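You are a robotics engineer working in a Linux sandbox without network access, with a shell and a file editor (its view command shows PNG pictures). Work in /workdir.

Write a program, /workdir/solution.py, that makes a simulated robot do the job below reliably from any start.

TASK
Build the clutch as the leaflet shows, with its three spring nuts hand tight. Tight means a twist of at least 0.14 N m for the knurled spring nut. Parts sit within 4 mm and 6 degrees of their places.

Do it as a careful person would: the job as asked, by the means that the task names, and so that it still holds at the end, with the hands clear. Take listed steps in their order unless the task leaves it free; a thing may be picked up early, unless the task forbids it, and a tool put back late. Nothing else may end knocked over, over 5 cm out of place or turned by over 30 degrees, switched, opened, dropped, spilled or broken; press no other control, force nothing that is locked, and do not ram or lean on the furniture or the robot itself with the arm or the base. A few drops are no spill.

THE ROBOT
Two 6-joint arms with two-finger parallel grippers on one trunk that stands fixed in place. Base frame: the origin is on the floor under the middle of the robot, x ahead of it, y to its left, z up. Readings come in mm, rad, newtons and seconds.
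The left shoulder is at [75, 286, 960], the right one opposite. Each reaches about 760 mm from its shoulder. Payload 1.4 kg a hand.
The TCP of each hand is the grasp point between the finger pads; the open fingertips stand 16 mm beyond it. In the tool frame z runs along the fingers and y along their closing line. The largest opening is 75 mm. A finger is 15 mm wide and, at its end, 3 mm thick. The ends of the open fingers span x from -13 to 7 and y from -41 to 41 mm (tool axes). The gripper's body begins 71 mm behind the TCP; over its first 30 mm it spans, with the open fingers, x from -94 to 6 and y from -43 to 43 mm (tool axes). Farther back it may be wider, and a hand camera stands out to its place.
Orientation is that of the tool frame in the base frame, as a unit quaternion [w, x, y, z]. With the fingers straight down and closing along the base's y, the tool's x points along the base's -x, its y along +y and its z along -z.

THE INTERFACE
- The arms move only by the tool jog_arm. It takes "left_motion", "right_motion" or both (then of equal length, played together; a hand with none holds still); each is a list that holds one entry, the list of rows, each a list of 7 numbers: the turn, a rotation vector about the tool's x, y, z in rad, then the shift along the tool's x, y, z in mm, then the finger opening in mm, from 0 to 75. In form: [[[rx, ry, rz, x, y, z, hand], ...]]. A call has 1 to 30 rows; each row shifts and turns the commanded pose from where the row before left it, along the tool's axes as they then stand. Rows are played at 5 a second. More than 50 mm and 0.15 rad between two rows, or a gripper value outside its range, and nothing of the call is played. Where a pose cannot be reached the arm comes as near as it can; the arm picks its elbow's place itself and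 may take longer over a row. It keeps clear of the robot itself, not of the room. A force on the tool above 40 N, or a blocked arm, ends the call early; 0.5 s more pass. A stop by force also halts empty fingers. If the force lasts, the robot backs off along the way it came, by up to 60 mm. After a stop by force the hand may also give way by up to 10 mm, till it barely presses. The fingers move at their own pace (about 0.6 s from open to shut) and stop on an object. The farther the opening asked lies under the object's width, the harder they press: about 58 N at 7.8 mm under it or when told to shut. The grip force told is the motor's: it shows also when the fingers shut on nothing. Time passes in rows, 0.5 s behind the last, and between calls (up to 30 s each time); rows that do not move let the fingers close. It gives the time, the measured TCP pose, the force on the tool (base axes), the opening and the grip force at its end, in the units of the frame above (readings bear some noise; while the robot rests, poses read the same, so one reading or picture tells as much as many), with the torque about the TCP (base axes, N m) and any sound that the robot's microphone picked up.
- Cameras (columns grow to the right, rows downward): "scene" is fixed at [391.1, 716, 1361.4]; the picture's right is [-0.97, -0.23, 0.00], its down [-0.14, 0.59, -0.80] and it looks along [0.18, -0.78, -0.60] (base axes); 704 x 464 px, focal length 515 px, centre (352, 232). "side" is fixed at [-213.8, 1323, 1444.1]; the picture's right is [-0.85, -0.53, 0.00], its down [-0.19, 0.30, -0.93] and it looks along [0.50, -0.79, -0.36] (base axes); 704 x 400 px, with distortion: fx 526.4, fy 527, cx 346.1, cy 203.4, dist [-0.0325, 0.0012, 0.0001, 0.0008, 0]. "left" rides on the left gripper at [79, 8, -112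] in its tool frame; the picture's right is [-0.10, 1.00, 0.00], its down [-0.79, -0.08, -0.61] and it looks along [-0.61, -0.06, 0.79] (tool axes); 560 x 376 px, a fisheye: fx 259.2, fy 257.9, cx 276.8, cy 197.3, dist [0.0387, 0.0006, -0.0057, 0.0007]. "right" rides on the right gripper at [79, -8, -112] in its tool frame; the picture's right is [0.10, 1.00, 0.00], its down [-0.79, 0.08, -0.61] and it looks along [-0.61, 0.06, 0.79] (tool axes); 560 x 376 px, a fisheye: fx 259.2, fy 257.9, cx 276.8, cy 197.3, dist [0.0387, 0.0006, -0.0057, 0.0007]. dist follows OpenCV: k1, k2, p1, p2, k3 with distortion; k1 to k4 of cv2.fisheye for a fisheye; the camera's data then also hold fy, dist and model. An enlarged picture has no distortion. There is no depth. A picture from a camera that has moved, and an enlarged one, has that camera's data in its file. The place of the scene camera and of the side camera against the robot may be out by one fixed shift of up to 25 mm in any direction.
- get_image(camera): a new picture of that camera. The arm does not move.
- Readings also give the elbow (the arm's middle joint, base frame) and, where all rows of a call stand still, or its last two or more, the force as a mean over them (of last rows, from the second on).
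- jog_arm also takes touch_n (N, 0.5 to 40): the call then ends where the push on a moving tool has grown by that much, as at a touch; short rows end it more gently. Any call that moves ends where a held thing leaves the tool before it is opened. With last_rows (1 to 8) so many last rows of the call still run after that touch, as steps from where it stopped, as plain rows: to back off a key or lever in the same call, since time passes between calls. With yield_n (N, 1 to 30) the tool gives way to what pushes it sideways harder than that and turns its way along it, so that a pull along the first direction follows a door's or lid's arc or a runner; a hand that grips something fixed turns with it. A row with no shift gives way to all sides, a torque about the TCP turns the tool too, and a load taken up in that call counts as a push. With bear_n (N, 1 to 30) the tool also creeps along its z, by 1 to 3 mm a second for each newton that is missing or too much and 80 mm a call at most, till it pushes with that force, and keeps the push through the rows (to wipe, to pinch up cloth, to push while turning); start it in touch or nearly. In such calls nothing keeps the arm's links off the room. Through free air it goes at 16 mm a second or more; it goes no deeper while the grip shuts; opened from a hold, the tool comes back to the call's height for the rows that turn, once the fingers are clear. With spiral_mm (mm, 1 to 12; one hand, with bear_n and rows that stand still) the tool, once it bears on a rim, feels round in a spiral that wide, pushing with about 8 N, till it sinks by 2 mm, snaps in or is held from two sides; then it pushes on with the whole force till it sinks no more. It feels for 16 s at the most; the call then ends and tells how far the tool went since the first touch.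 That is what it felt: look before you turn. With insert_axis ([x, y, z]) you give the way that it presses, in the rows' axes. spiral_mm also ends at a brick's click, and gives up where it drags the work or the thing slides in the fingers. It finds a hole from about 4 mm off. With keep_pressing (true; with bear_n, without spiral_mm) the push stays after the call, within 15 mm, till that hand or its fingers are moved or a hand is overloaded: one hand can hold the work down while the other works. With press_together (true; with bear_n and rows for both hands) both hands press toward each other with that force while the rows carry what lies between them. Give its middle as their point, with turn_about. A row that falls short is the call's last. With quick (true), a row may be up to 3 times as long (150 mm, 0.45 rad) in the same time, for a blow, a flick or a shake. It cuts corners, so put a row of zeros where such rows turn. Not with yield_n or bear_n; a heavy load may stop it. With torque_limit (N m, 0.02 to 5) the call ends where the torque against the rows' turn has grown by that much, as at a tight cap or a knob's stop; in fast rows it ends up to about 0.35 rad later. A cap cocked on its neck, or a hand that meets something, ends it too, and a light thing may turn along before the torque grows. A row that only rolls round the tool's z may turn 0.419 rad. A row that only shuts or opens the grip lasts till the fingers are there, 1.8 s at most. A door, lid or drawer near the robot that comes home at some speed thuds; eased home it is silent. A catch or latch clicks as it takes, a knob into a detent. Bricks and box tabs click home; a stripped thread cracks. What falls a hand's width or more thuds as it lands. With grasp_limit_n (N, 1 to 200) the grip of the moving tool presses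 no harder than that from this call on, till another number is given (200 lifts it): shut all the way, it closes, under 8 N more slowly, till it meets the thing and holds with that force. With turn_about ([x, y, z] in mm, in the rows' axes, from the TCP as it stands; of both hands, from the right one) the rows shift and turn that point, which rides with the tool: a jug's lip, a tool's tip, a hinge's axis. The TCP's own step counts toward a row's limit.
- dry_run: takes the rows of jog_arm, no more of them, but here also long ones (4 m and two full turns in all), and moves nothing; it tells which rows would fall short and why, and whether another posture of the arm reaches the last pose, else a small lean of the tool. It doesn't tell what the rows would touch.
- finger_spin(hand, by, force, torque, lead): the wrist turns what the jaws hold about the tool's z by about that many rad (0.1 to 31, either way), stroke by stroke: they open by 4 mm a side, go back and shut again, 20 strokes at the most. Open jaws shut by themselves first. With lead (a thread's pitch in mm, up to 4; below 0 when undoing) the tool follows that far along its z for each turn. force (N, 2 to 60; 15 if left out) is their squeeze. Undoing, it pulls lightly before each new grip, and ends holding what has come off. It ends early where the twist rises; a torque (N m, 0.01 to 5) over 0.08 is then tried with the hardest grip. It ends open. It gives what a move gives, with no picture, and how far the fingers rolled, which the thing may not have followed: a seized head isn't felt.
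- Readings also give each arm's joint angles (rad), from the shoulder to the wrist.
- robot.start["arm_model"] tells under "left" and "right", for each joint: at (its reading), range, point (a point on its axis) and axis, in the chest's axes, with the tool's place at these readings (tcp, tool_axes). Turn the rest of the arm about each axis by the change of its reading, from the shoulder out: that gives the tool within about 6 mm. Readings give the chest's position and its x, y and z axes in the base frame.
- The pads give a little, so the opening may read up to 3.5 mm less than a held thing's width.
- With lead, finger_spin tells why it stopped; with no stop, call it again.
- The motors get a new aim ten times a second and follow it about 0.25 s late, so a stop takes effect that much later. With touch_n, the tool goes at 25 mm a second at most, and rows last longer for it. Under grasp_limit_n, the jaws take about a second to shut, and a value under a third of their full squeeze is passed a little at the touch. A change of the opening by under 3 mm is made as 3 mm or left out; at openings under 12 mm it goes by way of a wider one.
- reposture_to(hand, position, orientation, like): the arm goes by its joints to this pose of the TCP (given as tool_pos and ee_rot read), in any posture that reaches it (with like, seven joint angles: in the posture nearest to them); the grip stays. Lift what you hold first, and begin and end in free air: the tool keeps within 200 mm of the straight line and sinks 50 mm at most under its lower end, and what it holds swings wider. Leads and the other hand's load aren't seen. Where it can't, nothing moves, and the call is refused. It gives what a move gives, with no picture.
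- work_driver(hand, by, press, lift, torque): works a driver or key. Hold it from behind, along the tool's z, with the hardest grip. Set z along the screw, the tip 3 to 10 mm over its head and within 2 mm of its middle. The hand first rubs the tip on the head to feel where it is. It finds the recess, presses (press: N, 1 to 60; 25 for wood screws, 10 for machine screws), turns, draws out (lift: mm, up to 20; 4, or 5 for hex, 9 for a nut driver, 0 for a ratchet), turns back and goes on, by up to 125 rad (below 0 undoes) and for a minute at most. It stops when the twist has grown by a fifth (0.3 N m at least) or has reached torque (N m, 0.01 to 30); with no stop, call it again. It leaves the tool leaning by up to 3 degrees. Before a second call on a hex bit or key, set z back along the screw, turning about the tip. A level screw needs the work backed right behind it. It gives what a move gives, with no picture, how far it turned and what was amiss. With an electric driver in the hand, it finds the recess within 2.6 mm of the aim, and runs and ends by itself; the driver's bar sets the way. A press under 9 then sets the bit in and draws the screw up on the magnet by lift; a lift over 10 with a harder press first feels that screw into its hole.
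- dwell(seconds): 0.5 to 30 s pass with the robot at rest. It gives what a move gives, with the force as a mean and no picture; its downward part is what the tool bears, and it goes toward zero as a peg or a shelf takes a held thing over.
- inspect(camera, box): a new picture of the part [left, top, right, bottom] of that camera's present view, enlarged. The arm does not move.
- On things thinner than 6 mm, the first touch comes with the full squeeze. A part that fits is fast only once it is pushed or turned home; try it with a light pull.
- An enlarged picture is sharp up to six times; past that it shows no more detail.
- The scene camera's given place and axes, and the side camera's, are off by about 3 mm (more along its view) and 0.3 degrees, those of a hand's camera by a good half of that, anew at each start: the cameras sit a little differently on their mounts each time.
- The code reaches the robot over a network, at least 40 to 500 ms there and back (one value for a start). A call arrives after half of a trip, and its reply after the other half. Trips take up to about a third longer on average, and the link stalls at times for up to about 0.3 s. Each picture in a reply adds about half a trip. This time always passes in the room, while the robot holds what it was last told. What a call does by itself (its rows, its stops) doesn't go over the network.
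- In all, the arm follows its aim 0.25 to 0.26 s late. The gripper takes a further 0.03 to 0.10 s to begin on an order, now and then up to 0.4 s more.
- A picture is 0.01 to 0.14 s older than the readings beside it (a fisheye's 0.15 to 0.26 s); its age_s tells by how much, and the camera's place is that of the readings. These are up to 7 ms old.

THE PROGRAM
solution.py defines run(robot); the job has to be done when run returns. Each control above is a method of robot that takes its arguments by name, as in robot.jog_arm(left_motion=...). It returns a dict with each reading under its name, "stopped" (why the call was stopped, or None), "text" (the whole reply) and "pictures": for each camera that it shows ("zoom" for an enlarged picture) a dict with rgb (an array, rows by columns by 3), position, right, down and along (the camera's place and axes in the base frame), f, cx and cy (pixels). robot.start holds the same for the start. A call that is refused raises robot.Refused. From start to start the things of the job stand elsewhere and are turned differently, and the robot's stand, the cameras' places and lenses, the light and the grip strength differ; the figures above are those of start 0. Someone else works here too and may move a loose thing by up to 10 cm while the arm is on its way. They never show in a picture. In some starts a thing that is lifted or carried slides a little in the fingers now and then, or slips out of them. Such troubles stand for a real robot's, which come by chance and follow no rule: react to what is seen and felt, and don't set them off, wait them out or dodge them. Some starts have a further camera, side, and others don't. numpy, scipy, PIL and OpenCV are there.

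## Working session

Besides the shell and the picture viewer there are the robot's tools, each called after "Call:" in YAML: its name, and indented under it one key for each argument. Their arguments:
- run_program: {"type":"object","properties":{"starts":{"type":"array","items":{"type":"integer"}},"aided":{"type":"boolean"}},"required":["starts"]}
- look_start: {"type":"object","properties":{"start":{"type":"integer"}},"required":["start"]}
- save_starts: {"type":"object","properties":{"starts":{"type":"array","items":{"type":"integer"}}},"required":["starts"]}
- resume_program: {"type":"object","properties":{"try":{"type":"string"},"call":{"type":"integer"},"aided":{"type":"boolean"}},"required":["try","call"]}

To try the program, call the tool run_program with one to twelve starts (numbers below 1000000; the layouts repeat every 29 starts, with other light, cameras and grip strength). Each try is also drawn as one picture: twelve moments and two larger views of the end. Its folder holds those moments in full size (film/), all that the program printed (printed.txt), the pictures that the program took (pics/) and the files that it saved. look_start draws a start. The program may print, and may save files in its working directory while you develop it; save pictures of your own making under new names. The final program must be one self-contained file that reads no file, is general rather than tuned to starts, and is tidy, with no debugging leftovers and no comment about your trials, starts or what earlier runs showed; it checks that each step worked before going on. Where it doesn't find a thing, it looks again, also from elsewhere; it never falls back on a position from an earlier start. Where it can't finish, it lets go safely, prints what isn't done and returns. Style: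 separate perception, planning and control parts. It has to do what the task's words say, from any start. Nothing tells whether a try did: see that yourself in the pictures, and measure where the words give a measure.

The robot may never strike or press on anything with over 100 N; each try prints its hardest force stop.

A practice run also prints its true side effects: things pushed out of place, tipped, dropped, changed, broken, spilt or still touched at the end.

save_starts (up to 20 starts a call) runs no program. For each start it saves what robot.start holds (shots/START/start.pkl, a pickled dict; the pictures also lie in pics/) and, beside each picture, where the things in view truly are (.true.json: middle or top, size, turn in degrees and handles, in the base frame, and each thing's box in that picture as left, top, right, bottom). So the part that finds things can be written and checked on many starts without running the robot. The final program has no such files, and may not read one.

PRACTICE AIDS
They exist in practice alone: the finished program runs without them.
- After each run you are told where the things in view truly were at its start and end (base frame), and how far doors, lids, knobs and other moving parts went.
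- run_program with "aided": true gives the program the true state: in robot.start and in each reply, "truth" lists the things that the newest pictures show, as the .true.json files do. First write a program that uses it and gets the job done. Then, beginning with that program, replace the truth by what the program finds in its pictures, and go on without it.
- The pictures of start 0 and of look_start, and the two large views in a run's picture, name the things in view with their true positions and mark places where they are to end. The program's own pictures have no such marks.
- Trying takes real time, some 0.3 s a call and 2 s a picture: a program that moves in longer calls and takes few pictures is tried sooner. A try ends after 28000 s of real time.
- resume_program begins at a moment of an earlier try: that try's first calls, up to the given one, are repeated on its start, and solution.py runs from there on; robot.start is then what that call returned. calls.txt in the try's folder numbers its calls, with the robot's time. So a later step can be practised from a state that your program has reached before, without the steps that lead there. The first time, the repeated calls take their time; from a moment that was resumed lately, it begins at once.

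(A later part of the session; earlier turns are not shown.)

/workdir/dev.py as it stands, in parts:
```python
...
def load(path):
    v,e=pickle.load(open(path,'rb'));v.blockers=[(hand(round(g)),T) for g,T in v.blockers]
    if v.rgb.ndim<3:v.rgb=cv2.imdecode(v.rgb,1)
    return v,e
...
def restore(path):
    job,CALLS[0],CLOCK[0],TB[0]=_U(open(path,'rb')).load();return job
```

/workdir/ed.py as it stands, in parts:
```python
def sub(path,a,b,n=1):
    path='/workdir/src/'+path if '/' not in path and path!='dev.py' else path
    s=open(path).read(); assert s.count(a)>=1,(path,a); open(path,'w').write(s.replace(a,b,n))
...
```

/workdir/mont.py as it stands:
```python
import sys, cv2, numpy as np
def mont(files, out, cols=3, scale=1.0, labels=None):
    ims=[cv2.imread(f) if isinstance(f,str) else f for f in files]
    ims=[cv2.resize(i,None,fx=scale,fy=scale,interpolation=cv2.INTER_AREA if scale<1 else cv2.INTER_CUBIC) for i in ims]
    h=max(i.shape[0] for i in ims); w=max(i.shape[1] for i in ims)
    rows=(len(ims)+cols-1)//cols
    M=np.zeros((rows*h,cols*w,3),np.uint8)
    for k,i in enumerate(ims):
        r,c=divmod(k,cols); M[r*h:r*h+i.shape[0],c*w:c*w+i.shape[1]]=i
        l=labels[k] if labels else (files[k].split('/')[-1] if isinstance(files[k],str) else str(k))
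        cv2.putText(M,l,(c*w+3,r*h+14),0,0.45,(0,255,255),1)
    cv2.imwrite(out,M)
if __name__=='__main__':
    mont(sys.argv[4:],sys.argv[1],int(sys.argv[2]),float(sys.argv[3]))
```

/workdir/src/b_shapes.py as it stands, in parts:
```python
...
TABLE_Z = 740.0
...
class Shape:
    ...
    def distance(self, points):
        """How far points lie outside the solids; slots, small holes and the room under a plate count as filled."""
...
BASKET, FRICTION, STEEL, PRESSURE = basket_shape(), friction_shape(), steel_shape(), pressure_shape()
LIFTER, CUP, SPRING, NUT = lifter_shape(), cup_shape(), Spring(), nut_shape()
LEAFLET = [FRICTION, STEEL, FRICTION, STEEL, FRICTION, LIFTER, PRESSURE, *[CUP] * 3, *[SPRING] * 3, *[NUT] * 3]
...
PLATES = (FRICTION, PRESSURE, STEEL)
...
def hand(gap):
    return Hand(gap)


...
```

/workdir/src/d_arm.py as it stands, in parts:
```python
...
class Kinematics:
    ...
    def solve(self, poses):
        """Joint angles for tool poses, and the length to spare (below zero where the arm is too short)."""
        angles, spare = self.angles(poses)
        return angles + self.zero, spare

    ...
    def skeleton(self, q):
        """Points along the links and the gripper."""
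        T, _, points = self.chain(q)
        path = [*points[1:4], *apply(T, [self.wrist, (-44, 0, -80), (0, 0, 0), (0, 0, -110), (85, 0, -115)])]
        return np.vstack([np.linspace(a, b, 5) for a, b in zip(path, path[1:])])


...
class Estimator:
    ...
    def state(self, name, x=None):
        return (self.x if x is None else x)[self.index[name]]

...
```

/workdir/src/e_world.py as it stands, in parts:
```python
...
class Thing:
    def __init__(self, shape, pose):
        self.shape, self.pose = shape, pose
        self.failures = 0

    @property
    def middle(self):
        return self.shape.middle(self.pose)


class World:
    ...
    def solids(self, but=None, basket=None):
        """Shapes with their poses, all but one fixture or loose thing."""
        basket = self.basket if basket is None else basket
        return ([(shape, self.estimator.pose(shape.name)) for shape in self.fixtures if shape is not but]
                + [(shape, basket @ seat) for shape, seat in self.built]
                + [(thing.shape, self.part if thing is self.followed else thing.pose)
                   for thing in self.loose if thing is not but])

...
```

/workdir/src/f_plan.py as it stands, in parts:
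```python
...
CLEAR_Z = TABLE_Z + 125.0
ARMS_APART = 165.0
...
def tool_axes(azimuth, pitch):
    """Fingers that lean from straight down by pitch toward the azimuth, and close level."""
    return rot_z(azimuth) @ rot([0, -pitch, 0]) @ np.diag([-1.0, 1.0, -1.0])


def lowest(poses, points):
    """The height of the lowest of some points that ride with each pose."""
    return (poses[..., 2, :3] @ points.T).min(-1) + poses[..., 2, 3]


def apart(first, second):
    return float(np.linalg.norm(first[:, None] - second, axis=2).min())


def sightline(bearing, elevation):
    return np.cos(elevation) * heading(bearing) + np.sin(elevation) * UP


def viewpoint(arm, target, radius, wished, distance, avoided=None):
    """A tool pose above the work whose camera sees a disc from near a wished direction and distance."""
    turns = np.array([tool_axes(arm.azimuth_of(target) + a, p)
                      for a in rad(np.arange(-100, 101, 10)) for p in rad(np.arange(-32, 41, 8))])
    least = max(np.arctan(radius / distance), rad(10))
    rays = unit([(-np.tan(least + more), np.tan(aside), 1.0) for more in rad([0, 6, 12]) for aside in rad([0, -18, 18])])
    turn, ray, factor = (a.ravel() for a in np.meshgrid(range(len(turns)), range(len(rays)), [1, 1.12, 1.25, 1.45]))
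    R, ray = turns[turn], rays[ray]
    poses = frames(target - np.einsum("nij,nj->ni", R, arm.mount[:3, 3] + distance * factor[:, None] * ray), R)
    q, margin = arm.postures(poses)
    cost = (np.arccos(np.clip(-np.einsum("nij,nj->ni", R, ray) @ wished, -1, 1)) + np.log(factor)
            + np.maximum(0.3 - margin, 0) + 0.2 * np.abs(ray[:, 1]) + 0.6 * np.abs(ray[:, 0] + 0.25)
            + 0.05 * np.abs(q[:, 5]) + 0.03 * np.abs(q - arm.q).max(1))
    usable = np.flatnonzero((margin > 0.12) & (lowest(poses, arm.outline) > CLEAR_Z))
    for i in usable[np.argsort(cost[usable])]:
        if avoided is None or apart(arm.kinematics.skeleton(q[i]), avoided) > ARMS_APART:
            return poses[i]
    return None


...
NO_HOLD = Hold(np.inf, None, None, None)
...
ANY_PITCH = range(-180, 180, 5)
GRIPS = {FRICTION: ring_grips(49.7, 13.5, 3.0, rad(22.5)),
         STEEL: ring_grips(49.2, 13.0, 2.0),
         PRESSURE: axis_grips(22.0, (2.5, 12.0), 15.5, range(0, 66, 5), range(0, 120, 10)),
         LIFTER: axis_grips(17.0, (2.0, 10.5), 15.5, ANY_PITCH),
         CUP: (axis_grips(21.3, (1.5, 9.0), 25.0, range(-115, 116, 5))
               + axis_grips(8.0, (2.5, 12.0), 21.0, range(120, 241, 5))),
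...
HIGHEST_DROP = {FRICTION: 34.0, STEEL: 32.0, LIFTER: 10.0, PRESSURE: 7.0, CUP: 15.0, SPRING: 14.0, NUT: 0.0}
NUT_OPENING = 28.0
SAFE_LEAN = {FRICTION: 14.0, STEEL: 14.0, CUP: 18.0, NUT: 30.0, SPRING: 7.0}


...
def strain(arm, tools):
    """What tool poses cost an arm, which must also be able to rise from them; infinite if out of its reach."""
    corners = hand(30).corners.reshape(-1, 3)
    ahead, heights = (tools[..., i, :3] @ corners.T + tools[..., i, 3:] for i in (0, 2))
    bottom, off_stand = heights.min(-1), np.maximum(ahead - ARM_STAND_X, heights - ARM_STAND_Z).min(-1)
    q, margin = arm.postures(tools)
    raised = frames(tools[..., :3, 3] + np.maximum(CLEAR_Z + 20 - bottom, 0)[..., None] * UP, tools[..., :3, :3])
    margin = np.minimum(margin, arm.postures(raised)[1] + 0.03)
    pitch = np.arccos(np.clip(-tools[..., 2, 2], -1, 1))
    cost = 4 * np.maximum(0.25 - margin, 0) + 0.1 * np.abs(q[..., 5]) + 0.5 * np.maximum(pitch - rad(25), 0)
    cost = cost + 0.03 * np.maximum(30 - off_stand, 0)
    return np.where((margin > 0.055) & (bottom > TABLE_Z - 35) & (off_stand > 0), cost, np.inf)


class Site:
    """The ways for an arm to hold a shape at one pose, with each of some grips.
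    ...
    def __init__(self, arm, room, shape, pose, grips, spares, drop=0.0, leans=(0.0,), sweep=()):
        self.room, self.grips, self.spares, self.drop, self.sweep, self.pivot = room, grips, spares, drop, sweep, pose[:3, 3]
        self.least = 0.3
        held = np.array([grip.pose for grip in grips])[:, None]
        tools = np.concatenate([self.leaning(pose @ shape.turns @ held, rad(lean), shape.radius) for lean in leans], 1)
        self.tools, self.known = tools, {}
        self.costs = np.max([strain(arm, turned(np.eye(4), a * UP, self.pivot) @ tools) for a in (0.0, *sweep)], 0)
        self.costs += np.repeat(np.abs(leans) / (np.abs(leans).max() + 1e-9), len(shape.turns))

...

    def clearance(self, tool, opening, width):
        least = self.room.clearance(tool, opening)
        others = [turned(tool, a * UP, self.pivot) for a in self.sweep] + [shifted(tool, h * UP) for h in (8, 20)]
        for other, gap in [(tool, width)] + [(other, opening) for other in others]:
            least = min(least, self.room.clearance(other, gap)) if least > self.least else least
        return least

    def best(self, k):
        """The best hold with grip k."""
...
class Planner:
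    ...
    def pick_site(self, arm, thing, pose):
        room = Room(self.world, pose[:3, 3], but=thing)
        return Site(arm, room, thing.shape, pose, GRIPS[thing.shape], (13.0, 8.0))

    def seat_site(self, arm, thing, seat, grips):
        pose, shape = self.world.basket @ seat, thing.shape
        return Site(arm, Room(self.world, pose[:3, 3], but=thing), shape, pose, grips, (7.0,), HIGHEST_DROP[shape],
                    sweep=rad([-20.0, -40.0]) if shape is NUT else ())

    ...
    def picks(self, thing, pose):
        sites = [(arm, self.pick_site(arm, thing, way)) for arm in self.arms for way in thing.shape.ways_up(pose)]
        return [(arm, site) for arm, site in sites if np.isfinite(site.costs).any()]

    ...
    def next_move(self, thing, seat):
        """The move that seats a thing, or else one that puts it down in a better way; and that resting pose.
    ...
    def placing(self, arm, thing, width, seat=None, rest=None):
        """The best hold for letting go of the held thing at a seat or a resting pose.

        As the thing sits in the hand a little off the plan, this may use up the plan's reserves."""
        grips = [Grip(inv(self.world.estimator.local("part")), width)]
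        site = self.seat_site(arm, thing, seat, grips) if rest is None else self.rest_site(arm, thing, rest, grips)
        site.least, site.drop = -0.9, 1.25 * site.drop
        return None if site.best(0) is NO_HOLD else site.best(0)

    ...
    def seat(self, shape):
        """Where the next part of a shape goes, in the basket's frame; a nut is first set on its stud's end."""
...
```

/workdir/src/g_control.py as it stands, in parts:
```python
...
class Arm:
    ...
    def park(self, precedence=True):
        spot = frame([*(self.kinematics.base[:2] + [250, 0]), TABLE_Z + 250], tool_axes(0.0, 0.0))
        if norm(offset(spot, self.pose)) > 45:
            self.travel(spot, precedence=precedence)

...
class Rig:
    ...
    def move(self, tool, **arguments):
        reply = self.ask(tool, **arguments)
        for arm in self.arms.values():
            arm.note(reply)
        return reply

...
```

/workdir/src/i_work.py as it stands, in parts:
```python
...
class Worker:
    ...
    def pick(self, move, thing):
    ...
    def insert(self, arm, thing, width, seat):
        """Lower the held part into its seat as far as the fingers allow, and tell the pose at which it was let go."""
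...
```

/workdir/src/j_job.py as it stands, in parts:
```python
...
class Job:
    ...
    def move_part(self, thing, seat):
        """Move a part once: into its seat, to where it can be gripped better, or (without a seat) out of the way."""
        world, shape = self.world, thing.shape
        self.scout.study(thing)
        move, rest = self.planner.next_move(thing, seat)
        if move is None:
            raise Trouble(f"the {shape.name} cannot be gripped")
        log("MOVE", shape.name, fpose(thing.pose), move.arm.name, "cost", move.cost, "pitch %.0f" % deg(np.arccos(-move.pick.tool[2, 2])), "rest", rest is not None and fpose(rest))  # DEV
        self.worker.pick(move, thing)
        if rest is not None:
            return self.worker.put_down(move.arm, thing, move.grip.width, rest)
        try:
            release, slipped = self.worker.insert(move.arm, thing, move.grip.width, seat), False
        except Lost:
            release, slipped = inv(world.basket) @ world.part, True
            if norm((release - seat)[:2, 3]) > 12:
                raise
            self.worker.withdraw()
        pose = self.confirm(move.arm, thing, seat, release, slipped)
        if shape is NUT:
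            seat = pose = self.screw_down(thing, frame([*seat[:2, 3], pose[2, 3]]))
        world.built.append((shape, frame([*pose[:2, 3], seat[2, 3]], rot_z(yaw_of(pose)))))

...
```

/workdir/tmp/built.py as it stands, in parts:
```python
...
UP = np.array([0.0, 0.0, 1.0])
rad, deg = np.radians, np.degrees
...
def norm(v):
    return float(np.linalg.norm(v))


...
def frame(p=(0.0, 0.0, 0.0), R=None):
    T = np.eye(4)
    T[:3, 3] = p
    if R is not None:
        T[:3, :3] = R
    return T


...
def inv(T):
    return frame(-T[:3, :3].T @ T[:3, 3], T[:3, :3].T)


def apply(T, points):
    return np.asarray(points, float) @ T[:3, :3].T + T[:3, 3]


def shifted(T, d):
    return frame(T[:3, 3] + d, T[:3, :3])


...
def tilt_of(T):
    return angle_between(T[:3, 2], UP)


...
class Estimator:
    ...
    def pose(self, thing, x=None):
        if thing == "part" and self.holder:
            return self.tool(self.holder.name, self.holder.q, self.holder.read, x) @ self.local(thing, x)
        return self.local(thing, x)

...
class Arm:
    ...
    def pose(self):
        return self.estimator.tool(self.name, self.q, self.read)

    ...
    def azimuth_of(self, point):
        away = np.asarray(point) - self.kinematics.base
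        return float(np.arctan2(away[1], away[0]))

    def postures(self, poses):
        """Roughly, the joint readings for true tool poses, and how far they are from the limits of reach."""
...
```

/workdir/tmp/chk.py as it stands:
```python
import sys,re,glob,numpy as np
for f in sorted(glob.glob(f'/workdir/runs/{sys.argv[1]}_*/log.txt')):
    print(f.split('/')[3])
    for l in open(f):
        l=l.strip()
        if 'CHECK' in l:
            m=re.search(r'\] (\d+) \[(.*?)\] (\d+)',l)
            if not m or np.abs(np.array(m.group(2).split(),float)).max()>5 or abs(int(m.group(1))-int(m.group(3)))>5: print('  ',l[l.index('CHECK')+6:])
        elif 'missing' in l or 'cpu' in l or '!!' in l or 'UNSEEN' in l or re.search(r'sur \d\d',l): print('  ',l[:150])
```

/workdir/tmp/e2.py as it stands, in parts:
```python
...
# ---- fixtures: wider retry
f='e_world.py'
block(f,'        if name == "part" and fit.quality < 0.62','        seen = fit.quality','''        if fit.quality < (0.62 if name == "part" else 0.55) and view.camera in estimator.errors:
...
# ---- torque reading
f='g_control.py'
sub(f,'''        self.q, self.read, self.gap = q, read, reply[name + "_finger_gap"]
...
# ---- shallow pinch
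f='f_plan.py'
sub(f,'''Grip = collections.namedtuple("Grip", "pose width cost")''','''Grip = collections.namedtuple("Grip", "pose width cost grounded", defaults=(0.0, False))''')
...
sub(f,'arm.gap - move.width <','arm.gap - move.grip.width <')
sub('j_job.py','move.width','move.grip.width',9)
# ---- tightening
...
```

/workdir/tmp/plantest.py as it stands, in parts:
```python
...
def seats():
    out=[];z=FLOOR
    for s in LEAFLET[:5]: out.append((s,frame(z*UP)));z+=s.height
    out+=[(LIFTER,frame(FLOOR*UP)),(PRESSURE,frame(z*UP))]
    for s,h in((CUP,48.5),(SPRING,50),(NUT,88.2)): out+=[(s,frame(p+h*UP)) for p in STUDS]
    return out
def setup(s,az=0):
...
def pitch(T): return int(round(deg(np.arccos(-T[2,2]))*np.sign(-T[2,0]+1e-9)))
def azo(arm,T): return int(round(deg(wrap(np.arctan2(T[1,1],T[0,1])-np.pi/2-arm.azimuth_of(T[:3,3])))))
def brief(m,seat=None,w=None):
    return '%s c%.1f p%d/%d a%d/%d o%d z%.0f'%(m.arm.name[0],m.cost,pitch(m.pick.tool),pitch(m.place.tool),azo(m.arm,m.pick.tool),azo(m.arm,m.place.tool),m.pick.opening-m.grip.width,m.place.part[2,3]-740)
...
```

View /workdir/runs/034_start1478/film.png

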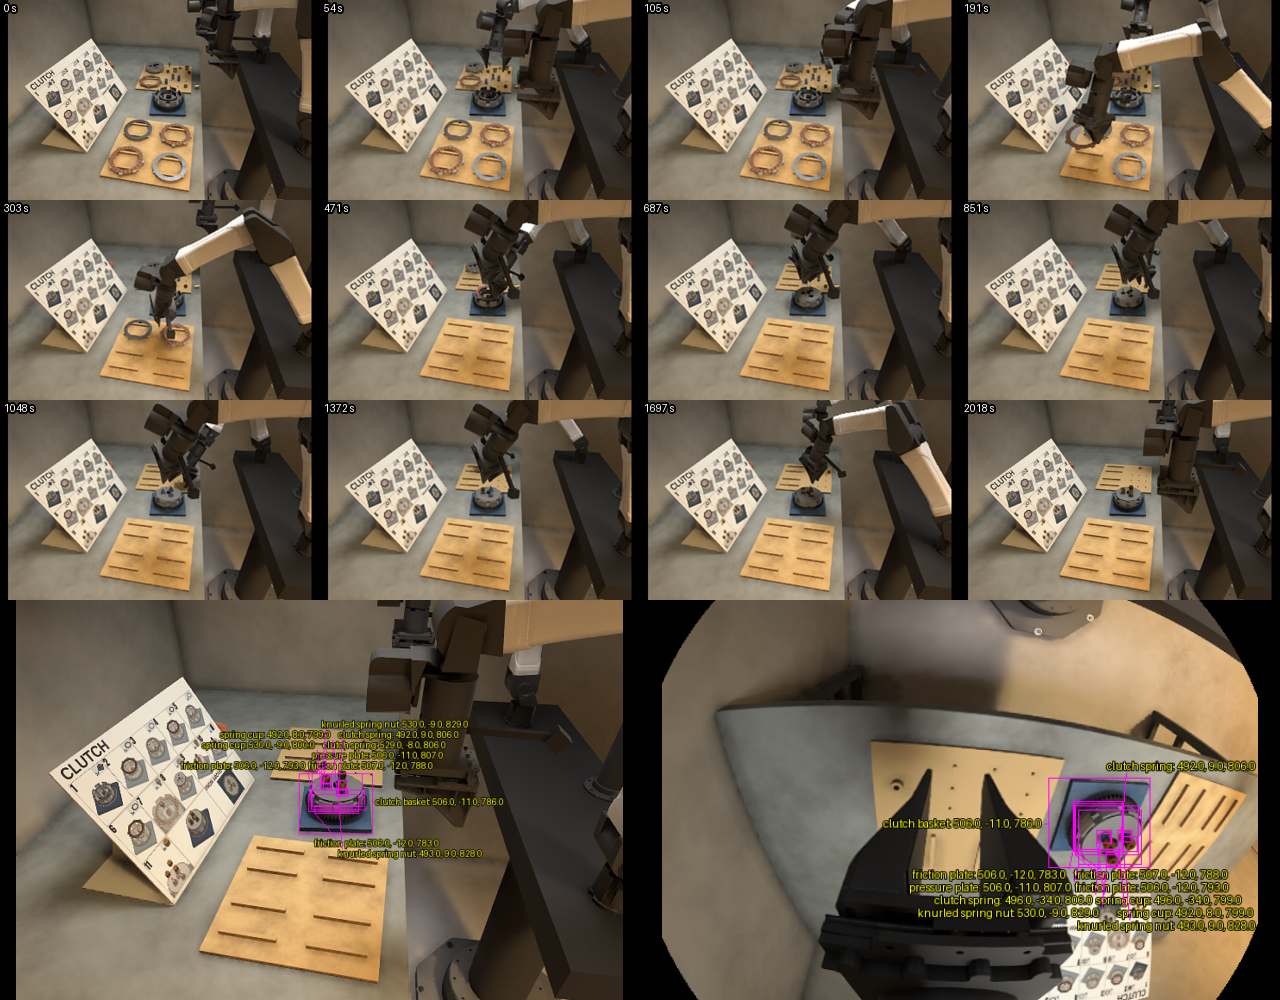

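```bash
cd /workdir && sed -n 1,80p src/d_arm.py; cat ed.py; cat > tmp/c1470.py <<'E'
import sys; sys.path.insert(0,'/workdir'); sys.path.insert(0,'/workdir/src')
from j_job import *
import dev
job=dev.restore('runs/034_start1470/cp/5.pkl');w=job.world;pl=job.planner
t=[t for t in w.loose if t.shape is LIFTER][0];seat=pl.seat(LIFTER)
for arm in pl.arms:
    st=pl.seat_site(arm,t,seat,GRIPS[LIFTER]);pk=pl.pick_site(arm,t,t.pose)
    print(arm.name,[(p,round(float(st.best(k).cost),1)) for k,p in enumerate(ANY_PITCH) if st.best(k) is not NO_HOLD],[(p,round(float(pk.best(k).cost),1)) for k,p in enumerate(ANY_PITCH) if pk.best(k) is not NO_HOLD and p>30])
m,rest=pl.next_move(t,seat);arm=m.arm;o=arm.other
spot = frame([*(o.kinematics.base[:2] + [250, 0]), TABLE_Z + 250], tool_axes(0.0, 0.0))
sk=o.kinematics.skeleton(o.postures(spot)[0])
for h in(0,50,120,150):print(arm.name,h,apart(arm.kinematics.skeleton(arm.postures(shifted(m.pick.tool,h*UP))[0]),sk))
E
python3 tmp/c1470.py; grep -h "other arm" runs/03*/log.txt runs/029*/log.txt | wc -l; grep -l "other arm" runs/03*/log.txt runs/029*/log.txt
```

```text
from c_vision import *


# ======================================================================================
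# ARM MODEL: kinematics, and a filter that learns how the readings err
# ======================================================================================
MOVING_JOINTS = [0, 1, 3, 4, 5, 6]


class Kinematics:
    def __init__(self, model, chest):
        self.home = np.array(model["at"])[MOVING_JOINTS]
        self.limits = np.array(model["range"])[MOVING_JOINTS].T
        self.points = apply(chest, np.array(model["point"])[MOVING_JOINTS])
        self.axes = unit(np.array(model["axis"])[MOVING_JOINTS]) @ chest[:3, :3].T
        self.tool = chest @ frame(model["tcp"], Rotation.from_matrix(np.array(model["tool_axes"]).T).as_matrix())
        self.base = self.points[0]
        mirrored = np.sign(self.axes[0, 2])
        self.signs = np.array([mirrored, 1, 1, 1, mirrored, mirrored])
        outward, roll_axis = np.cross(self.axes[1], UP), mirrored * self.axes[5]
        wrist = self.points[5] + roll_axis * ((self.points[4] - self.points[5]) @ roll_axis)
        self.wrist, self.roll_axis = apply(inv(self.tool), wrist), roll_axis @ self.tool[:3, :3]
        self.shoulder = np.array([(self.points[1] - self.base) @ outward, self.points[1][2]])
        self.links = [norm(b - a) for a, b in zip(self.points[1:4], [*self.points[2:4], wrist])]
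        self.zero = self.home - self.angles(self.tool)[0]

    def chain(self, q):
        """The tool's pose with each joint's axis and a point on it."""
        R, t = np.eye(3), np.zeros(3)
        axes, points = np.empty((6, 3)), np.empty((6, 3))
        for i in range(6):
            axes[i], points[i] = R @ self.axes[i], R @ self.points[i] + t
            R = R @ rot(self.axes[i] * (q[i] - self.home[i]))
            t = points[i] - R @ self.points[i]
        return frame(t, R) @ self.tool, axes, points

    def forward(self, q):
        return self.chain(q)[0]

    def jacobian(self, q):
        T, axes, points = self.chain(q)
        return T, np.vstack([np.cross(axes, T[:3, 3] - points).T, axes.T])

    def angles(self, poses):
        """The angles between the links for tool poses, and the length that the arm has to spare."""
        R = poses[..., :3, :3]
        wrist, roll_axis = R @ self.wrist + poses[..., :3, 3], R @ self.roll_axis
        away = wrist - self.base
        azimuth = np.arctan2(away[..., 1], away[..., 0])
        outward = np.stack([np.cos(azimuth), np.sin(azimuth), 0 * azimuth], -1)
        side = np.cross(UP, outward)
        lean = np.arctan2(-(roll_axis * outward).sum(-1), -roll_axis[..., 2]) + np.pi
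        upper, fore, last = self.links
        r = np.hypot(away[..., 0], away[..., 1]) - self.shoulder[0] - last * np.sin(lean)
        z = wrist[..., 2] - self.shoulder[1] - last * np.cos(lean)
        span = np.hypot(r, z)
        bend = np.arccos(np.clip((span ** 2 - upper ** 2 - fore ** 2) / (2 * upper * fore), -1, 1))
        rise = np.arctan2(r, z) - np.arctan2(fore * np.sin(bend), upper + fore * np.cos(bend))
        yaw_axis = unit(np.cross(side, roll_axis))
        roll = np.arctan2((np.cross(yaw_axis, R[..., 0]) * roll_axis).sum(-1), (yaw_axis * R[..., 0]).sum(-1))
        yaw = -np.arcsin(np.clip((roll_axis * side).sum(-1), -1, 1))
        angles = np.stack([azimuth, rise, bend, wrap(lean - rise - bend), yaw, roll], -1)
        return angles * self.signs, upper + fore - span

    def solve(self, poses):
        """Joint angles for tool poses, and the length to spare (below zero where the arm is too short)."""
        angles, spare = self.angles(poses)
        return angles + self.zero, spare

    def margin(self, q, spare):
        """How far (rad) postures are from a joint's stop or from the stretched arm."""
        return np.minimum(np.minimum(q - self.limits[0], self.limits[1] - q).min(-1), spare / 150.0)

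    def skeleton(self, q):
        """Points along the links and the gripper."""
        T, _, points = self.chain(q)
        path = [*points[1:4], *apply(T, [self.wrist, (-44, 0, -80), (0, 0, 0), (0, 0, -110), (85, 0, -115)])]
        return np.vstack([np.linspace(a, b, 5) for a, b in zip(path, path[1:])])


def sub(path,a,b,n=1):
    path='/workdir/src/'+path if '/' not in path and path!='dev.py' else path
    s=open(path).read(); assert s.count(a)>=1,(path,a); open(path,'w').write(s.replace(a,b,n))
def block(path,start,end,new):
    """replace from the line that starts with `start` up to (not including) the line that starts with `end` (None = end of file)"""
    path='/workdir/src/'+path
    s=open(path).read(); i=s.index('\n'+start)+1; j=len(s) if end is None else s.index('\n'+end,i)+1
    open(path,'w').write(s[:i]+new+s[j:])
left [(30, 1.7), (35, 1.0), (40, 0.6), (45, 0.6), (50, 0.6), (55, 0.7), (60, 0.7), (65, 0.8), (70, 0.8), (75, 1.8)] []
right [(60, 1.9), (65, 1.6)] [(35, 0.1), (40, 0.1), (45, 0.2), (50, 0.2), (55, 0.3), (60, 0.3)]
right 0 597.2658195720842
right 50 596.5501096014572
right 120 596.6459006678674
right 150 596.7294752762766
48
runs/034_start1470/log.txt
```

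```bash
cd /workdir && mkdir -p bak && (test -d bak/v5 && diff -rq bak/v5 src -x __pycache__; true) && (AZ=1 python3 tmp/plantest.py v $(seq 0 14) > tmp/plan_before_a.txt & AZ=1 python3 tmp/plantest.py v $(seq 15 28) > tmp/plan_before_b.txt; wait) && cat > tmp/e1.py <<'E'
from ed import *
sub('d_arm.py','''        self.shoulder = np.array([(self''','''        self.bones = np.array([self.wrist, (-44, 0, -80), (0, 0, 0), (0, 0, -110), (85, 0, -115)])
        self.shoulder = np.array([(self''')
sub('d_arm.py','''*apply(T, [self.wrist, (-44, 0, -80), (0, 0, 0), (0, 0, -110), (85, 0, -115)])]''','''*apply(T, self.bones)]''')
sub('f_plan.py','''def sightline(''','''def parking(kinematics):
    return frame([*(kinematics.base[:2] + [250, 0]), TABLE_Z + 250], tool_axes(0.0, 0.0))


def elbow_room(arm, tools):
    """How far a hand at each of some poses stays from the other arm when that is parked."""
    other = arm.other.kinematics
    bones = np.einsum("...ij,kj->...ki", tools[..., :3, :3], arm.kinematics.bones) + tools[..., None, :3, 3]
    return cKDTree(other.skeleton(other.solve(parking(other))[0])).query(bones)[0].min(-1)


def sightline(''')
sub('f_plan.py','''    usable = np.flatnonzero((margin > 0.12) & (lowest(poses, arm.outline) > CLEAR_Z))
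''','''    usable = np.flatnonzero((margin > 0.12) & (lowest(poses, arm.outline) > CLEAR_Z) & (elbow_room(arm, poses) > ARMS_APART))
''')
sub('f_plan.py','''    return np.where((margin > 0.055) & (bottom > TABLE_Z - 35) & (off_stand > 0), cost, np.inf)
''','''    free = (bottom > TABLE_Z - 35) & (off_stand > 0) & (elbow_room(arm, raised) > ARMS_APART)
    return np.where(free & (margin > 0.055), cost, np.inf)
''')
sub('g_control.py','''        spot = frame([*(self.kinematics.base[:2] + [250, 0]), TABLE_Z + 250], tool_axes(0.0, 0.0))
''','''        spot = parking(self.kinematics)
''')
sub('f_plan.py','''    def clearance(self, tool, opening, width):
''','''    def shun(self, failed):
        """Make holds dearer that are like tool poses which failed, and rule them out after three failures."""
        alike = sum((np.linalg.norm((self.tools - tool)[..., :3, 3], axis=-1) < 12)
                    & (np.linalg.norm((self.tools - tool)[..., :3, :3], axis=(-2, -1)) < 0.45) for tool in failed)
        self.costs += np.where(alike < 3, 0.4 * alike, np.inf)

    def clearance(self, tool, opening, width):
''')
sub('f_plan.py','''        return Site(arm, room, thing.shape, pose, GRIPS[thing.shape], (13.0, 8.0))
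''','''        site = Site(arm, room, thing.shape, pose, GRIPS[thing.shape], (13.0, 8.0))
        site.shun(thing.failed_picks)
        return site
''')
sub('e_world.py','''        self.failures = 0
''','''        self.failures, self.failed_picks = 0, []
''')
sub('j_job.py','''        self.worker.pick(move, thing)
''','''        try:
            self.worker.pick(move, thing)
        except Trouble:
            thing.failed_picks.append(move.pick.tool)
            raise
''')
E
PYTHONPATH=. python3 tmp/e1.py && python3 chk.py | grep -v ' top '; (AZ=1 python3 tmp/plantest.py v $(seq 0 14) > tmp/plan_after_a.txt & AZ=1 python3 tmp/plantest.py v $(seq 15 28) > tmp/plan_after_b.txt; wait); cat tmp/plan_before_?.txt | sed -E 's/^([0-9]+) [0-9]+s/\1/' > tmp/b.txt; cat tmp/plan_after_?.txt | sed -E 's/^([0-9]+) [0-9]+s/\1/' > tmp/a.txt; diff tmp/b.txt tmp/a.txt | cut -c1-200 | head -40; grep -c NONE tmp/a.txt tmp/b.txt; grep -hoE '^[0-9]+ [0-9]+s' tmp/plan_before_?.txt | tr '\n' ' '; echo;  grep -hoE '^[0-9]+ [0-9]+s' tmp/plan_after_?.txt | tr '\n' ' '
```

```text
18c18
<    fri r c2.5 p45/45 a10/28 o13 z74
---
>    fri l c2.7 p45/45 a81/-4 o13 z74
38c38
<    cup l c0.9 p40/40 a0/6 o13 z59
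---
>    cup r c0.9 p40/40 a-2/-4 o13 z59
48c48
<    fri r c2.7 p40/40 a12/-3 o13 z74
---
>    fri l c2.7 p40/40 a-54/11 o13 z74
219c219
<    cup l c1.2 p50/50 a2/24 o13 z59
---
>    cup r c1.2 p55/55 a-3/-7 o13 z59
287c287
<    ste r c2.0 p40/40 a12/-3 o13 z74
---
>    ste r c2.2 p50/50 a21/7 o13 z74
318c318
<    fri r c3.0 p50/50 a15/36 o13 z75
---
>    fri r c3.1 p55/55 a24/-2 o13 z75
398c398
<    cup l c1.0 p45/45 a2/0 o13 z59
---
>    cup r c1.0 p45/45 a-2/1 o13 z59
414c414
<    cup l c1.1 p50/50 a-3/-4 o13 z59
---
>    cup l c1.2 p55/55 a-3/-14 o13 z59
tmp/a.txt:0
tmp/b.txt:0
0 4s 1 5s 2 3s 3 2s 4 6s 5 3s 6 6s 7 3s 8 2s 9 4s 10 4s 11 2s 12 3s 13 3s 14 4s 15 3s 16 4s 17 4s 18 3s 19 3s 20 3s 21 2s 22 3s 23 3s 24 5s 25 3s 26 3s 27 3s 28 4s 
0 4s 1 4s 2 3s 3 2s 4 7s 5 3s 6 6s 7 3s 8 3s 9 4s 10 5s 11 3s 12 3s 13 3s 14 4s 15 3s 16 3s 17 4s 18 3s 19 3s 20 3s 21 2s 22 3s 23 3s 24 5s 25 3s 26 4s 27 4s 28 4s 
```

```bash
cd /workdir && cat > tmp/er.py <<'E'
import sys; sys.path.insert(0,'/workdir/tmp')
from plantest import *
import f_plan
er=f_plan.elbow_room
f_plan.elbow_room=lambda a,t: np.full(t.shape[:-2],999.)
for s in map(int,sys.argv[1:]):
    rig,w,pl=setup(s,1.);out=[]
    for S,seat in seats():
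        c=[t for t in w.loose if t.shape is S]
        if not c:continue
        t=min(c,key=lambda t:(tilt_of(t.pose)>.1,-t.pose[1,3]))
        for i in range(4):
            m,rest=pl.next_move(t,seat)
            for h in(m.pick,m.place):
                b=lowest(h.tool,hand(30).corners.reshape(-1,3));d=float(er(m.arm,shifted(h.tool,max(CLEAR_Z+20-b,0)*UP)))
                o=m.arm.other.kinematics
                d2=apart(m.arm.kinematics.skeleton(m.arm.postures(shifted(h.tool,max(CLEAR_Z+7-b,0)*UP))[0]),o.skeleton(o.solve(parking(o))[0]))
                if d<185:out.append('%s %s %d/%d'%(S.name[:10],m.arm.name[0],d,d2))
            if rest is None:break
            t.pose=rest
        w.loose.remove(t);w.built.append((S,shifted(seat,-6.2*UP*(S is NUT))))
    if out:print(s,out,flush=True)
    if s==20:
        a=rig.arms['left'];p=np.array([443,-303,875.]);print('1470',er(a,frame(p,tool_axes(a.azimuth_of(p),rad(60)))))
E
python3 tmp/er.py $(seq 0 14) & python3 tmp/er.py $(seq 15 28); wait
```

```text
1 ['friction p r 132/136']
2 ['spring cup l 155/159']
3 ['friction p r 146/149']
19 ['steel plat r 100/101']
20 ['knurled sp l 173/176']
4 ['friction p r 165/171', 'clutch lif l 180/183']
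1470 114.8735894105698
21 ['friction p r 155/159']
24 ['spring cup l 168/168']
26 ['spring cup l 164/166']
9 ['spring cup l 184/184']
27 ['spring cup l 161/165']
14 ['clutch lif l 184/187', 'spring cup l 141/146']
```

```bash
cd /workdir && grep -n "def state" -A4 src/d_arm.py; cat > tmp/states.py <<'E'
import sys,glob; sys.path.insert(0,'/workdir'); sys.path.insert(0,'/workdir/src')
from j_job import *
import dev
out={}
for p in sorted(glob.glob('runs/03[0-9]*/cp/4.pkl')+glob.glob('runs/029*/cp/4.pkl')):
    try:e=dev.restore(p).rig.estimator
    except Exception as x:continue
    out[p.split('/')[1]]={n:e.state(n).copy() for n in('left','right')}
pickle.dump(out,open('tmp/states.pkl','wb'));print(len(out),{len(v['left']) for v in out.values()})
E
python3 tmp/states.py; cat > tmp/stress.py <<'E'
import sys; sys.path.insert(0,'/workdir/tmp')
from plantest import *
ST=pickle.load(open('/workdir/tmp/states.pkl','rb'));rng=np.random.default_rng(int(sys.argv[1]))
for rep in range(int(sys.argv[2])):
  for s in range(29):
    az=rng.uniform(0,6.28);rig,w,pl=setup(s,az);out=[];ks=[]
    for n in('left','right'):
        k=rng.choice(list(ST));ks.append(k[9:]);rig.estimator.state(n)[:]=ST[k][n]
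    for S,seat in seats():
        c=[t for t in w.loose if t.shape is S]
        if not c:continue
        t=min(c,key=lambda t:(tilt_of(t.pose)<.1,-t.pose[1,3]));o=S.name.split()[-1][:3] if S not in PLATES else S.name[:3];t0=tilt_of(t.pose)>.1;bad=False
        for i in range(4):
            m,rest=pl.next_move(t,seat)
            if not m:o+=' NONE(t%d)'%deg(tilt_of(t.pose));bad=True;break
            o+=' '+brief(m);bad|=m.cost>4 or i>=2 or (rest is not None and not t0)
            if rest is None:break
            o+=' ->t%d'%deg(tilt_of(rest));t.pose=rest
        if bad:out.append(o)
        w.loose.remove(t);w.built.append((S,shifted(seat,-6.2*UP*(S is NUT))))
    if out:print(s,'%.2f'%az,*ks,' | '.join(out),flush=True)
E
timeout 570 python3 tmp/stress.py 1 4 > tmp/s1.txt & timeout 570 python3 tmp/stress.py 2 4 > tmp/s2.txt; wait; sort -n tmp/s1.txt tmp/s2.txt | cut -c1-230
```

```text
150:    def state(self, name, x=None):
151-        return (self.x if x is None else x)[self.index[name]]
152-
153-    def tool(self, name, q, read, x=None):
154-        return self.errors[name].tool(self.state(name, x), q, read)
36 {51}
4 0.62 232 912 fri r c3.6 p45/59 a50/15 o13 z33 ->t0 l c2.6 p50/50 a-62/4 o13 z75 | lif r c0.0 p20/20 a-1/1 o13 z0 ->t0 l c1.3 p55/55 a2/-29 o13 z48 | nut r c0.0 p15/15 a-3/-3 o13 z0 ->t0 l c0.5 p50/50 a4/20 o13 z88
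4 0.70 144 136 fri r c3.6 p45/59 a50/15 o13 z33 ->t0 l c2.6 p50/50 a-62/4 o13 z75 | lif r c0.0 p20/20 a-1/1 o13 z0 ->t0 l c1.3 p55/55 a2/-29 o13 z48 | nut r c0.0 p15/15 a-3/-3 o13 z0 ->t0 l c0.5 p50/50 a4/20 o13 z88
4 1.31 912 316 fri r c3.6 p45/59 a50/15 o13 z33 ->t0 l c2.6 p50/50 a-62/4 o13 z75 | lif r c0.0 p20/20 a-1/1 o13 z0 ->t0 l c1.3 p55/55 a2/-29 o13 z48 | nut r c0.0 p15/15 a-3/-3 o13 z0 ->t0 l c0.5 p50/50 a4/20 o13 z88
4 1.35 298 297 fri r c3.6 p45/59 a50/15 o13 z33 ->t0 l c2.6 p50/50 a-62/4 o13 z75 | lif r c0.0 p20/20 a-1/1 o13 z0 ->t0 l c1.3 p55/55 a2/-29 o13 z48 | nut r c0.0 p15/15 a-3/-3 o13 z0 ->t0 l c0.5 p50/50 a4/20 o13 z88
4 1.73 136 297 fri r c3.6 p45/59 a50/15 o13 z33 ->t0 l c2.6 p50/50 a-62/4 o13 z75 | lif r c0.0 p20/20 a-1/1 o13 z0 ->t0 l c1.3 p55/55 a2/-29 o13 z48 | nut r c0.0 p15/15 a-3/-3 o13 z0 ->t0 l c0.5 p50/50 a4/20 o13 z88
4 2.80 917 308 fri r c3.6 p45/59 a50/15 o13 z33 ->t0 l c2.6 p50/50 a-62/4 o13 z75 | lif r c0.0 p25/25 a-1/0 o13 z0 ->t0 l c1.3 p55/55 a1/-29 o13 z48 | nut r c0.0 p15/15 a-3/-3 o13 z0 ->t0 l c0.5 p50/50 a4/20 o13 z88
4 2.82 916 241 fri r c3.6 p45/59 a50/15 o13 z33 ->t0 l c2.6 p50/50 a-62/4 o13 z75 | lif r c0.0 p25/25 a-1/0 o13 z0 ->t0 l c1.3 p55/55 a1/-29 o13 z48 | nut r c0.0 p15/15 a-3/-3 o13 z0 ->t0 l c0.5 p50/50 a4/20 o13 z88
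4 3.45 125 116 fri r c3.6 p45/59 a50/15 o13 z33 ->t0 l c2.6 p50/50 a-62/4 o13 z75 | lif r c0.0 p25/25 a-1/0 o13 z0 ->t0 l c1.3 p55/55 a1/-29 o13 z48 | cup NONE(t83) | nut r c0.0 p15/15 a-3/-3 o13 z0 ->t0 l c0.5 p50/50 a4/20 o13 z8
10 3.75 236 317 cup NONE(t83)
16 6.17 236 912 nut NONE(t33)
17 2.49 914 116 nut NONE(t90)
17 5.93 293 141 nut NONE(t90)
25 0.90 302 302 fri l c4.4 p55/55 a-65/-18 o13 z68 | lif r c0.8 p0/0 a-105/-4 o13 z0 ->t0 r c0.9 p50/50 a-4/-8 o13 z48
25 2.48 302 317 fri l c4.4 p55/55 a-65/-18 o13 z68 | lif r c0.8 p0/0 a-105/-4 o13 z0 ->t0 r c0.9 p50/50 a-4/-8 o13 z48
25 3.54 1470 306 fri l c4.4 p55/55 a-65/-18 o13 z68 | lif r c0.8 p0/0 a-105/-4 o13 z0 ->t0 r c0.9 p50/50 a-4/-8 o13 z48
25 4.29 306 308 fri l c4.4 p55/55 a-65/-18 o13 z68 | lif r c0.8 p0/0 a-105/-4 o13 z0 ->t0 r c0.9 p50/50 a-4/-8 o13 z48
25 4.41 916 912 fri l c4.4 p55/55 a-65/-18 o13 z68 | lif r c0.8 p0/0 a-105/-4 o13 z0 ->t0 r c0.9 p50/50 a-4/-8 o13 z48
25 4.46 125 305 fri l c4.4 p55/55 a-65/-18 o13 z68 | lif r c0.8 p0/0 a-105/-4 o13 z0 ->t0 r c0.9 p50/50 a-4/-8 o13 z48
25 6.20 236 141 fri l c4.4 p55/55 a-65/-18 o13 z68 | lif r c0.8 p0/0 a-105/-4 o13 z0 ->t0 r c0.9 p50/50 a-4/-8 o13 z48
25 6.26 120 141 fri l c4.4 p55/55 a-65/-18 o13 z68 | lif r c0.8 p0/0 a-105/-4 o13 z0 ->t0 r c0.9 p50/50 a-4/-8 o13 z48
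```

```bash
cd /workdir && cat > tmp/none.py <<'E'
import sys; sys.path.insert(0,'/workdir/tmp')
from plantest import *
for s,az,S in((4,3.45,CUP),(10,3.75,CUP),(16,6.17,NUT),(17,2.49,NUT),(17,5.93,NUT)):
    rig,w,pl=setup(s,az)
    for t in [t for t in w.loose if t.shape is S and tilt_of(t.pose)>.1]:
        pts=apply(t.pose,S.cloud)
        near=sorted((round(float(sh.distance(apply(inv(p),pts)).min()),1),sh.name) for sh,p in w.solids(but=t))[:3]
        res=[]
        for arm,site in pl.picks(t,t.pose):
            for least in(.3,-.9):
                site.least=least;site.known={}
                res.append((arm.name[0],least,[k for k in range(len(site.grips)) if site.best(k) is not NO_HOLD]))
        print(s,S.name,np.round(t.middle),near,res)
E
python3 tmp/none.py | cut -c1-420
```

```text
4 spring cup [488. -49. 752.] [(5.8, 'parts tray'), (50.9, 'clutch spring'), (77.8, 'knurled spring nut')] [('l', 0.3, [72, 73]), ('l', -0.9, [7, 8, 9, 10, 11, 17, 33, 34, 35, 36, 37, 38, 72, 73]), ('r', 0.3, []), ('r', -0.9, [9, 10, 11, 17])]
10 spring cup [ 555. -144.  752.] [(-0.6, 'clutch basket'), (9.5, 'parts tray'), (74.6, 'friction plate')] [('l', 0.3, []), ('l', -0.9, []), ('r', 0.3, []), ('r', -0.9, [10, 11, 12, 13, 14, 15, 16, 17])]
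16 knurled spring nut [ 498. -111.  750.] [(-0.1, 'parts tray'), (22.6, 'clutch basket'), (56.2, 'spring cup')] [('l', 0.3, []), ('l', -0.9, [31, 32, 33, 34, 35]), ('r', 0.3, []), ('r', -0.9, [26, 27, 28, 29, 30, 31, 32, 33, 34, 35])]
17 knurled spring nut [ 536. -111.  749.] [(-1.8, 'parts tray'), (25.4, 'clutch basket'), (37.0, 'spring cup')] [('l', 0.3, []), ('l', -0.9, []), ('r', 0.3, []), ('r', -0.9, [30, 31, 32, 75])]
17 knurled spring nut [ 536. -111.  749.] [(-1.7, 'parts tray'), (26.4, 'clutch basket'), (35.3, 'spring cup')] [('l', 0.3, []), ('l', -0.9, []), ('r', 0.3, []), ('r', -0.9, [72, 73])]
```

```bash
cd /workdir && cat > tmp/e2.py <<'E'
from ed import *
sub('e_world.py','''        self.failures, self.failed_picks = 0, []
''','''        self.failures, self.failed_picks, self.cramped = 0, [], False
''')
sub('f_plan.py','''NUT_OPENING = 28.0
''','''NUT_OPENING = 28.0
ROOMY, CRAMPED = 0.3, -0.9
''')
sub('f_plan.py','''        self.least = 0.3
''','''        self.least = ROOMY
''')
sub('f_plan.py','''site.least, site.drop = -0.9, 1.25''','''site.least, site.drop = CRAMPED, 1.25''')
sub('f_plan.py','''        site.shun(thing.failed_picks)
''','''        site.least = CRAMPED if thing.cramped and norm(thing.shape.middle(pose) - thing.middle) < 1 else ROOMY
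        site.shun(thing.failed_picks)
''')
sub('j_job.py','''        if move is None:
''','''        if move is None:
            thing.cramped = True
''')
E
PYTHONPATH=. python3 tmp/e2.py; python3 chk.py | grep -v ' top '; cat > tmp/none2.py <<'E'
import sys; sys.path.insert(0,'/workdir/tmp')
from plantest import *
for s,az,S in((4,3.45,CUP),(10,3.75,CUP),(16,6.17,NUT),(17,2.49,NUT),(17,5.93,NUT)):
    rig,w,pl=setup(s,az);w.built=seats()[:7 if S is CUP else 13];seat=seats()[len(w.built)][1]
    for t in [t for t in w.loose if t.shape is S and tilt_of(t.pose)>.1]:
        t.cramped=True;o=''
        for i in range(4):
            m,rest=pl.next_move(t,seat)
            if not m:o+=' NONE';break
            o+=' '+brief(m)
            if rest is None:break
            o+=' ->t%d'%deg(tilt_of(rest));t.pose=rest
        print(s,o)
for s,S in((20,LIFTER),(0,FRICTION),(0,CUP),(0,PRESSURE)):
    rig,w,pl=setup(s,1);k=LEAFLET.index(S);w.built=seats()[:k];t=[t for t in w.loose if t.shape is S][0];o=[]
    for i in range(12):
        m,rest=pl.next_move(t,seats()[k][1])
        if not m:o.append('NONE');break
        o.append('%s p%d a%d c%.1f'%(m.arm.name[0],pitch(m.pick.tool),azo(m.arm,m.pick.tool),m.cost)+'*'*(rest is not None));t.failed_picks.append(m.pick.tool)
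    print(S.name,round(deg(tilt_of(t.pose))),' | '.join(o))
E
python3 tmp/none2.py
```

```text
4  l c2.8 p-25/60 a-121/0 o13 z60
10  r c1.8 p53/-30 a18/-93 o8 z0 ->t0 r c1.0 p45/45 a-4/-4 o13 z59
16  r c1.4 p18/50 a-38/23 o13 z88
17  r c2.5 p-27/65 a120/19 o8 z88
17  r c3.1 p30/0 a48/0 o8 z9 ->t90 r c0.5 p-30/60 a-88/19 o13 z88
clutch lifter 0 r p60 a-1 c1.2 | r p60 a20 c1.2 | r p60 a-21 c1.2 | r p60 a40 c1.2 | r p60 a-41 c1.2 | r p60 a61 c1.3 | r p55 a-62 c1.4 | r p55 a81 c1.5 | r p60 a-1 c1.6 | r p60 a20 c1.6 | r p60 a-21 c1.6 | r p60 a40 c1.6
friction plate 0 l p50 a-50 c3.2 | r p40 a20 c3.2 | r p50 a29 c3.5 | l p50 a-50 c3.6 | r p40 a20 c3.6 | l p50 a-41 c3.7 | r p50 a29 c3.9 | l p50 a-50 c4.0 | r p40 a20 c4.0 | l p50 a-41 c4.1 | r p40 a-16 c4.2 | r p60 a21 c4.0
spring cup 0 r p45 a1 c1.0 | r p45 a-20 c1.0 | r p45 a21 c1.0 | r p45 a-40 c1.0 | r p45 a41 c1.1 | r p45 a-60 c1.1 | r p45 a61 c1.1 | r p45 a-80 c1.1 | r p45 a81 c1.3 | r p45 a1 c1.4 | r p45 a-20 c1.4 | r p45 a21 c1.4
pressure plate 0 r p45 a8 c1.3 | r p50 a-42 c1.4 | r p45 a39 c1.4 | r p45 a8 c1.7 | r p50 a-42 c1.8 | r p45 a39 c1.8 | r p45 a8 c2.1 | r p45 a-12 c2.1 | r p50 a-42 c2.2 | r p45 a39 c2.2 | r p65 a59 c2.3 | r p45 a-12 c2.5
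```

```bash
cd /workdir && for d in runs/033_*; do echo -n "$d $(tail -1 $d/calls.txt) ; "; done; python3 mont.py tmp/m.png 4 0.55 $(for d in runs/033_*; do python3 - $d <<'E'
import sys,glob,json
from PIL import Image
fs=sorted(glob.glob(sys.argv[1]+'/pics/*_zoom.png'),key=lambda f:int(f.split('/')[-1].split('_')[0]))
import shutil;o='tmp/end_'+sys.argv[1][-4:]+'.png';shutil.copy(fs[-1],o);print(o)
E
done)
```

```text
runs/033_start1452 1162 1963.1 s jog_arm ; runs/033_start1455 1144 1811.7 s jog_arm ; runs/033_start1456 1227 2612.8 s jog_arm ; runs/033_start1460 1169 2080.7 s jog_arm ; runs/033_start1461 1495 2369.9 s jog_arm ; runs/033_start1463 1183 1903.8 s jog_arm ; runs/033_start1464 1224 2080.0 s jog_arm ; runs/033_start1467 1206 1934.8 s jog_arm ; runs/033_start1469 1149 2274.8 s jog_arm ; runs/033_start1470 545 781.8 s jog_arm ; runs/033_start1473 1138 1982.7 s jog_arm ; runs/033_start1475 1676 2607.5 s jog_arm ; 
```

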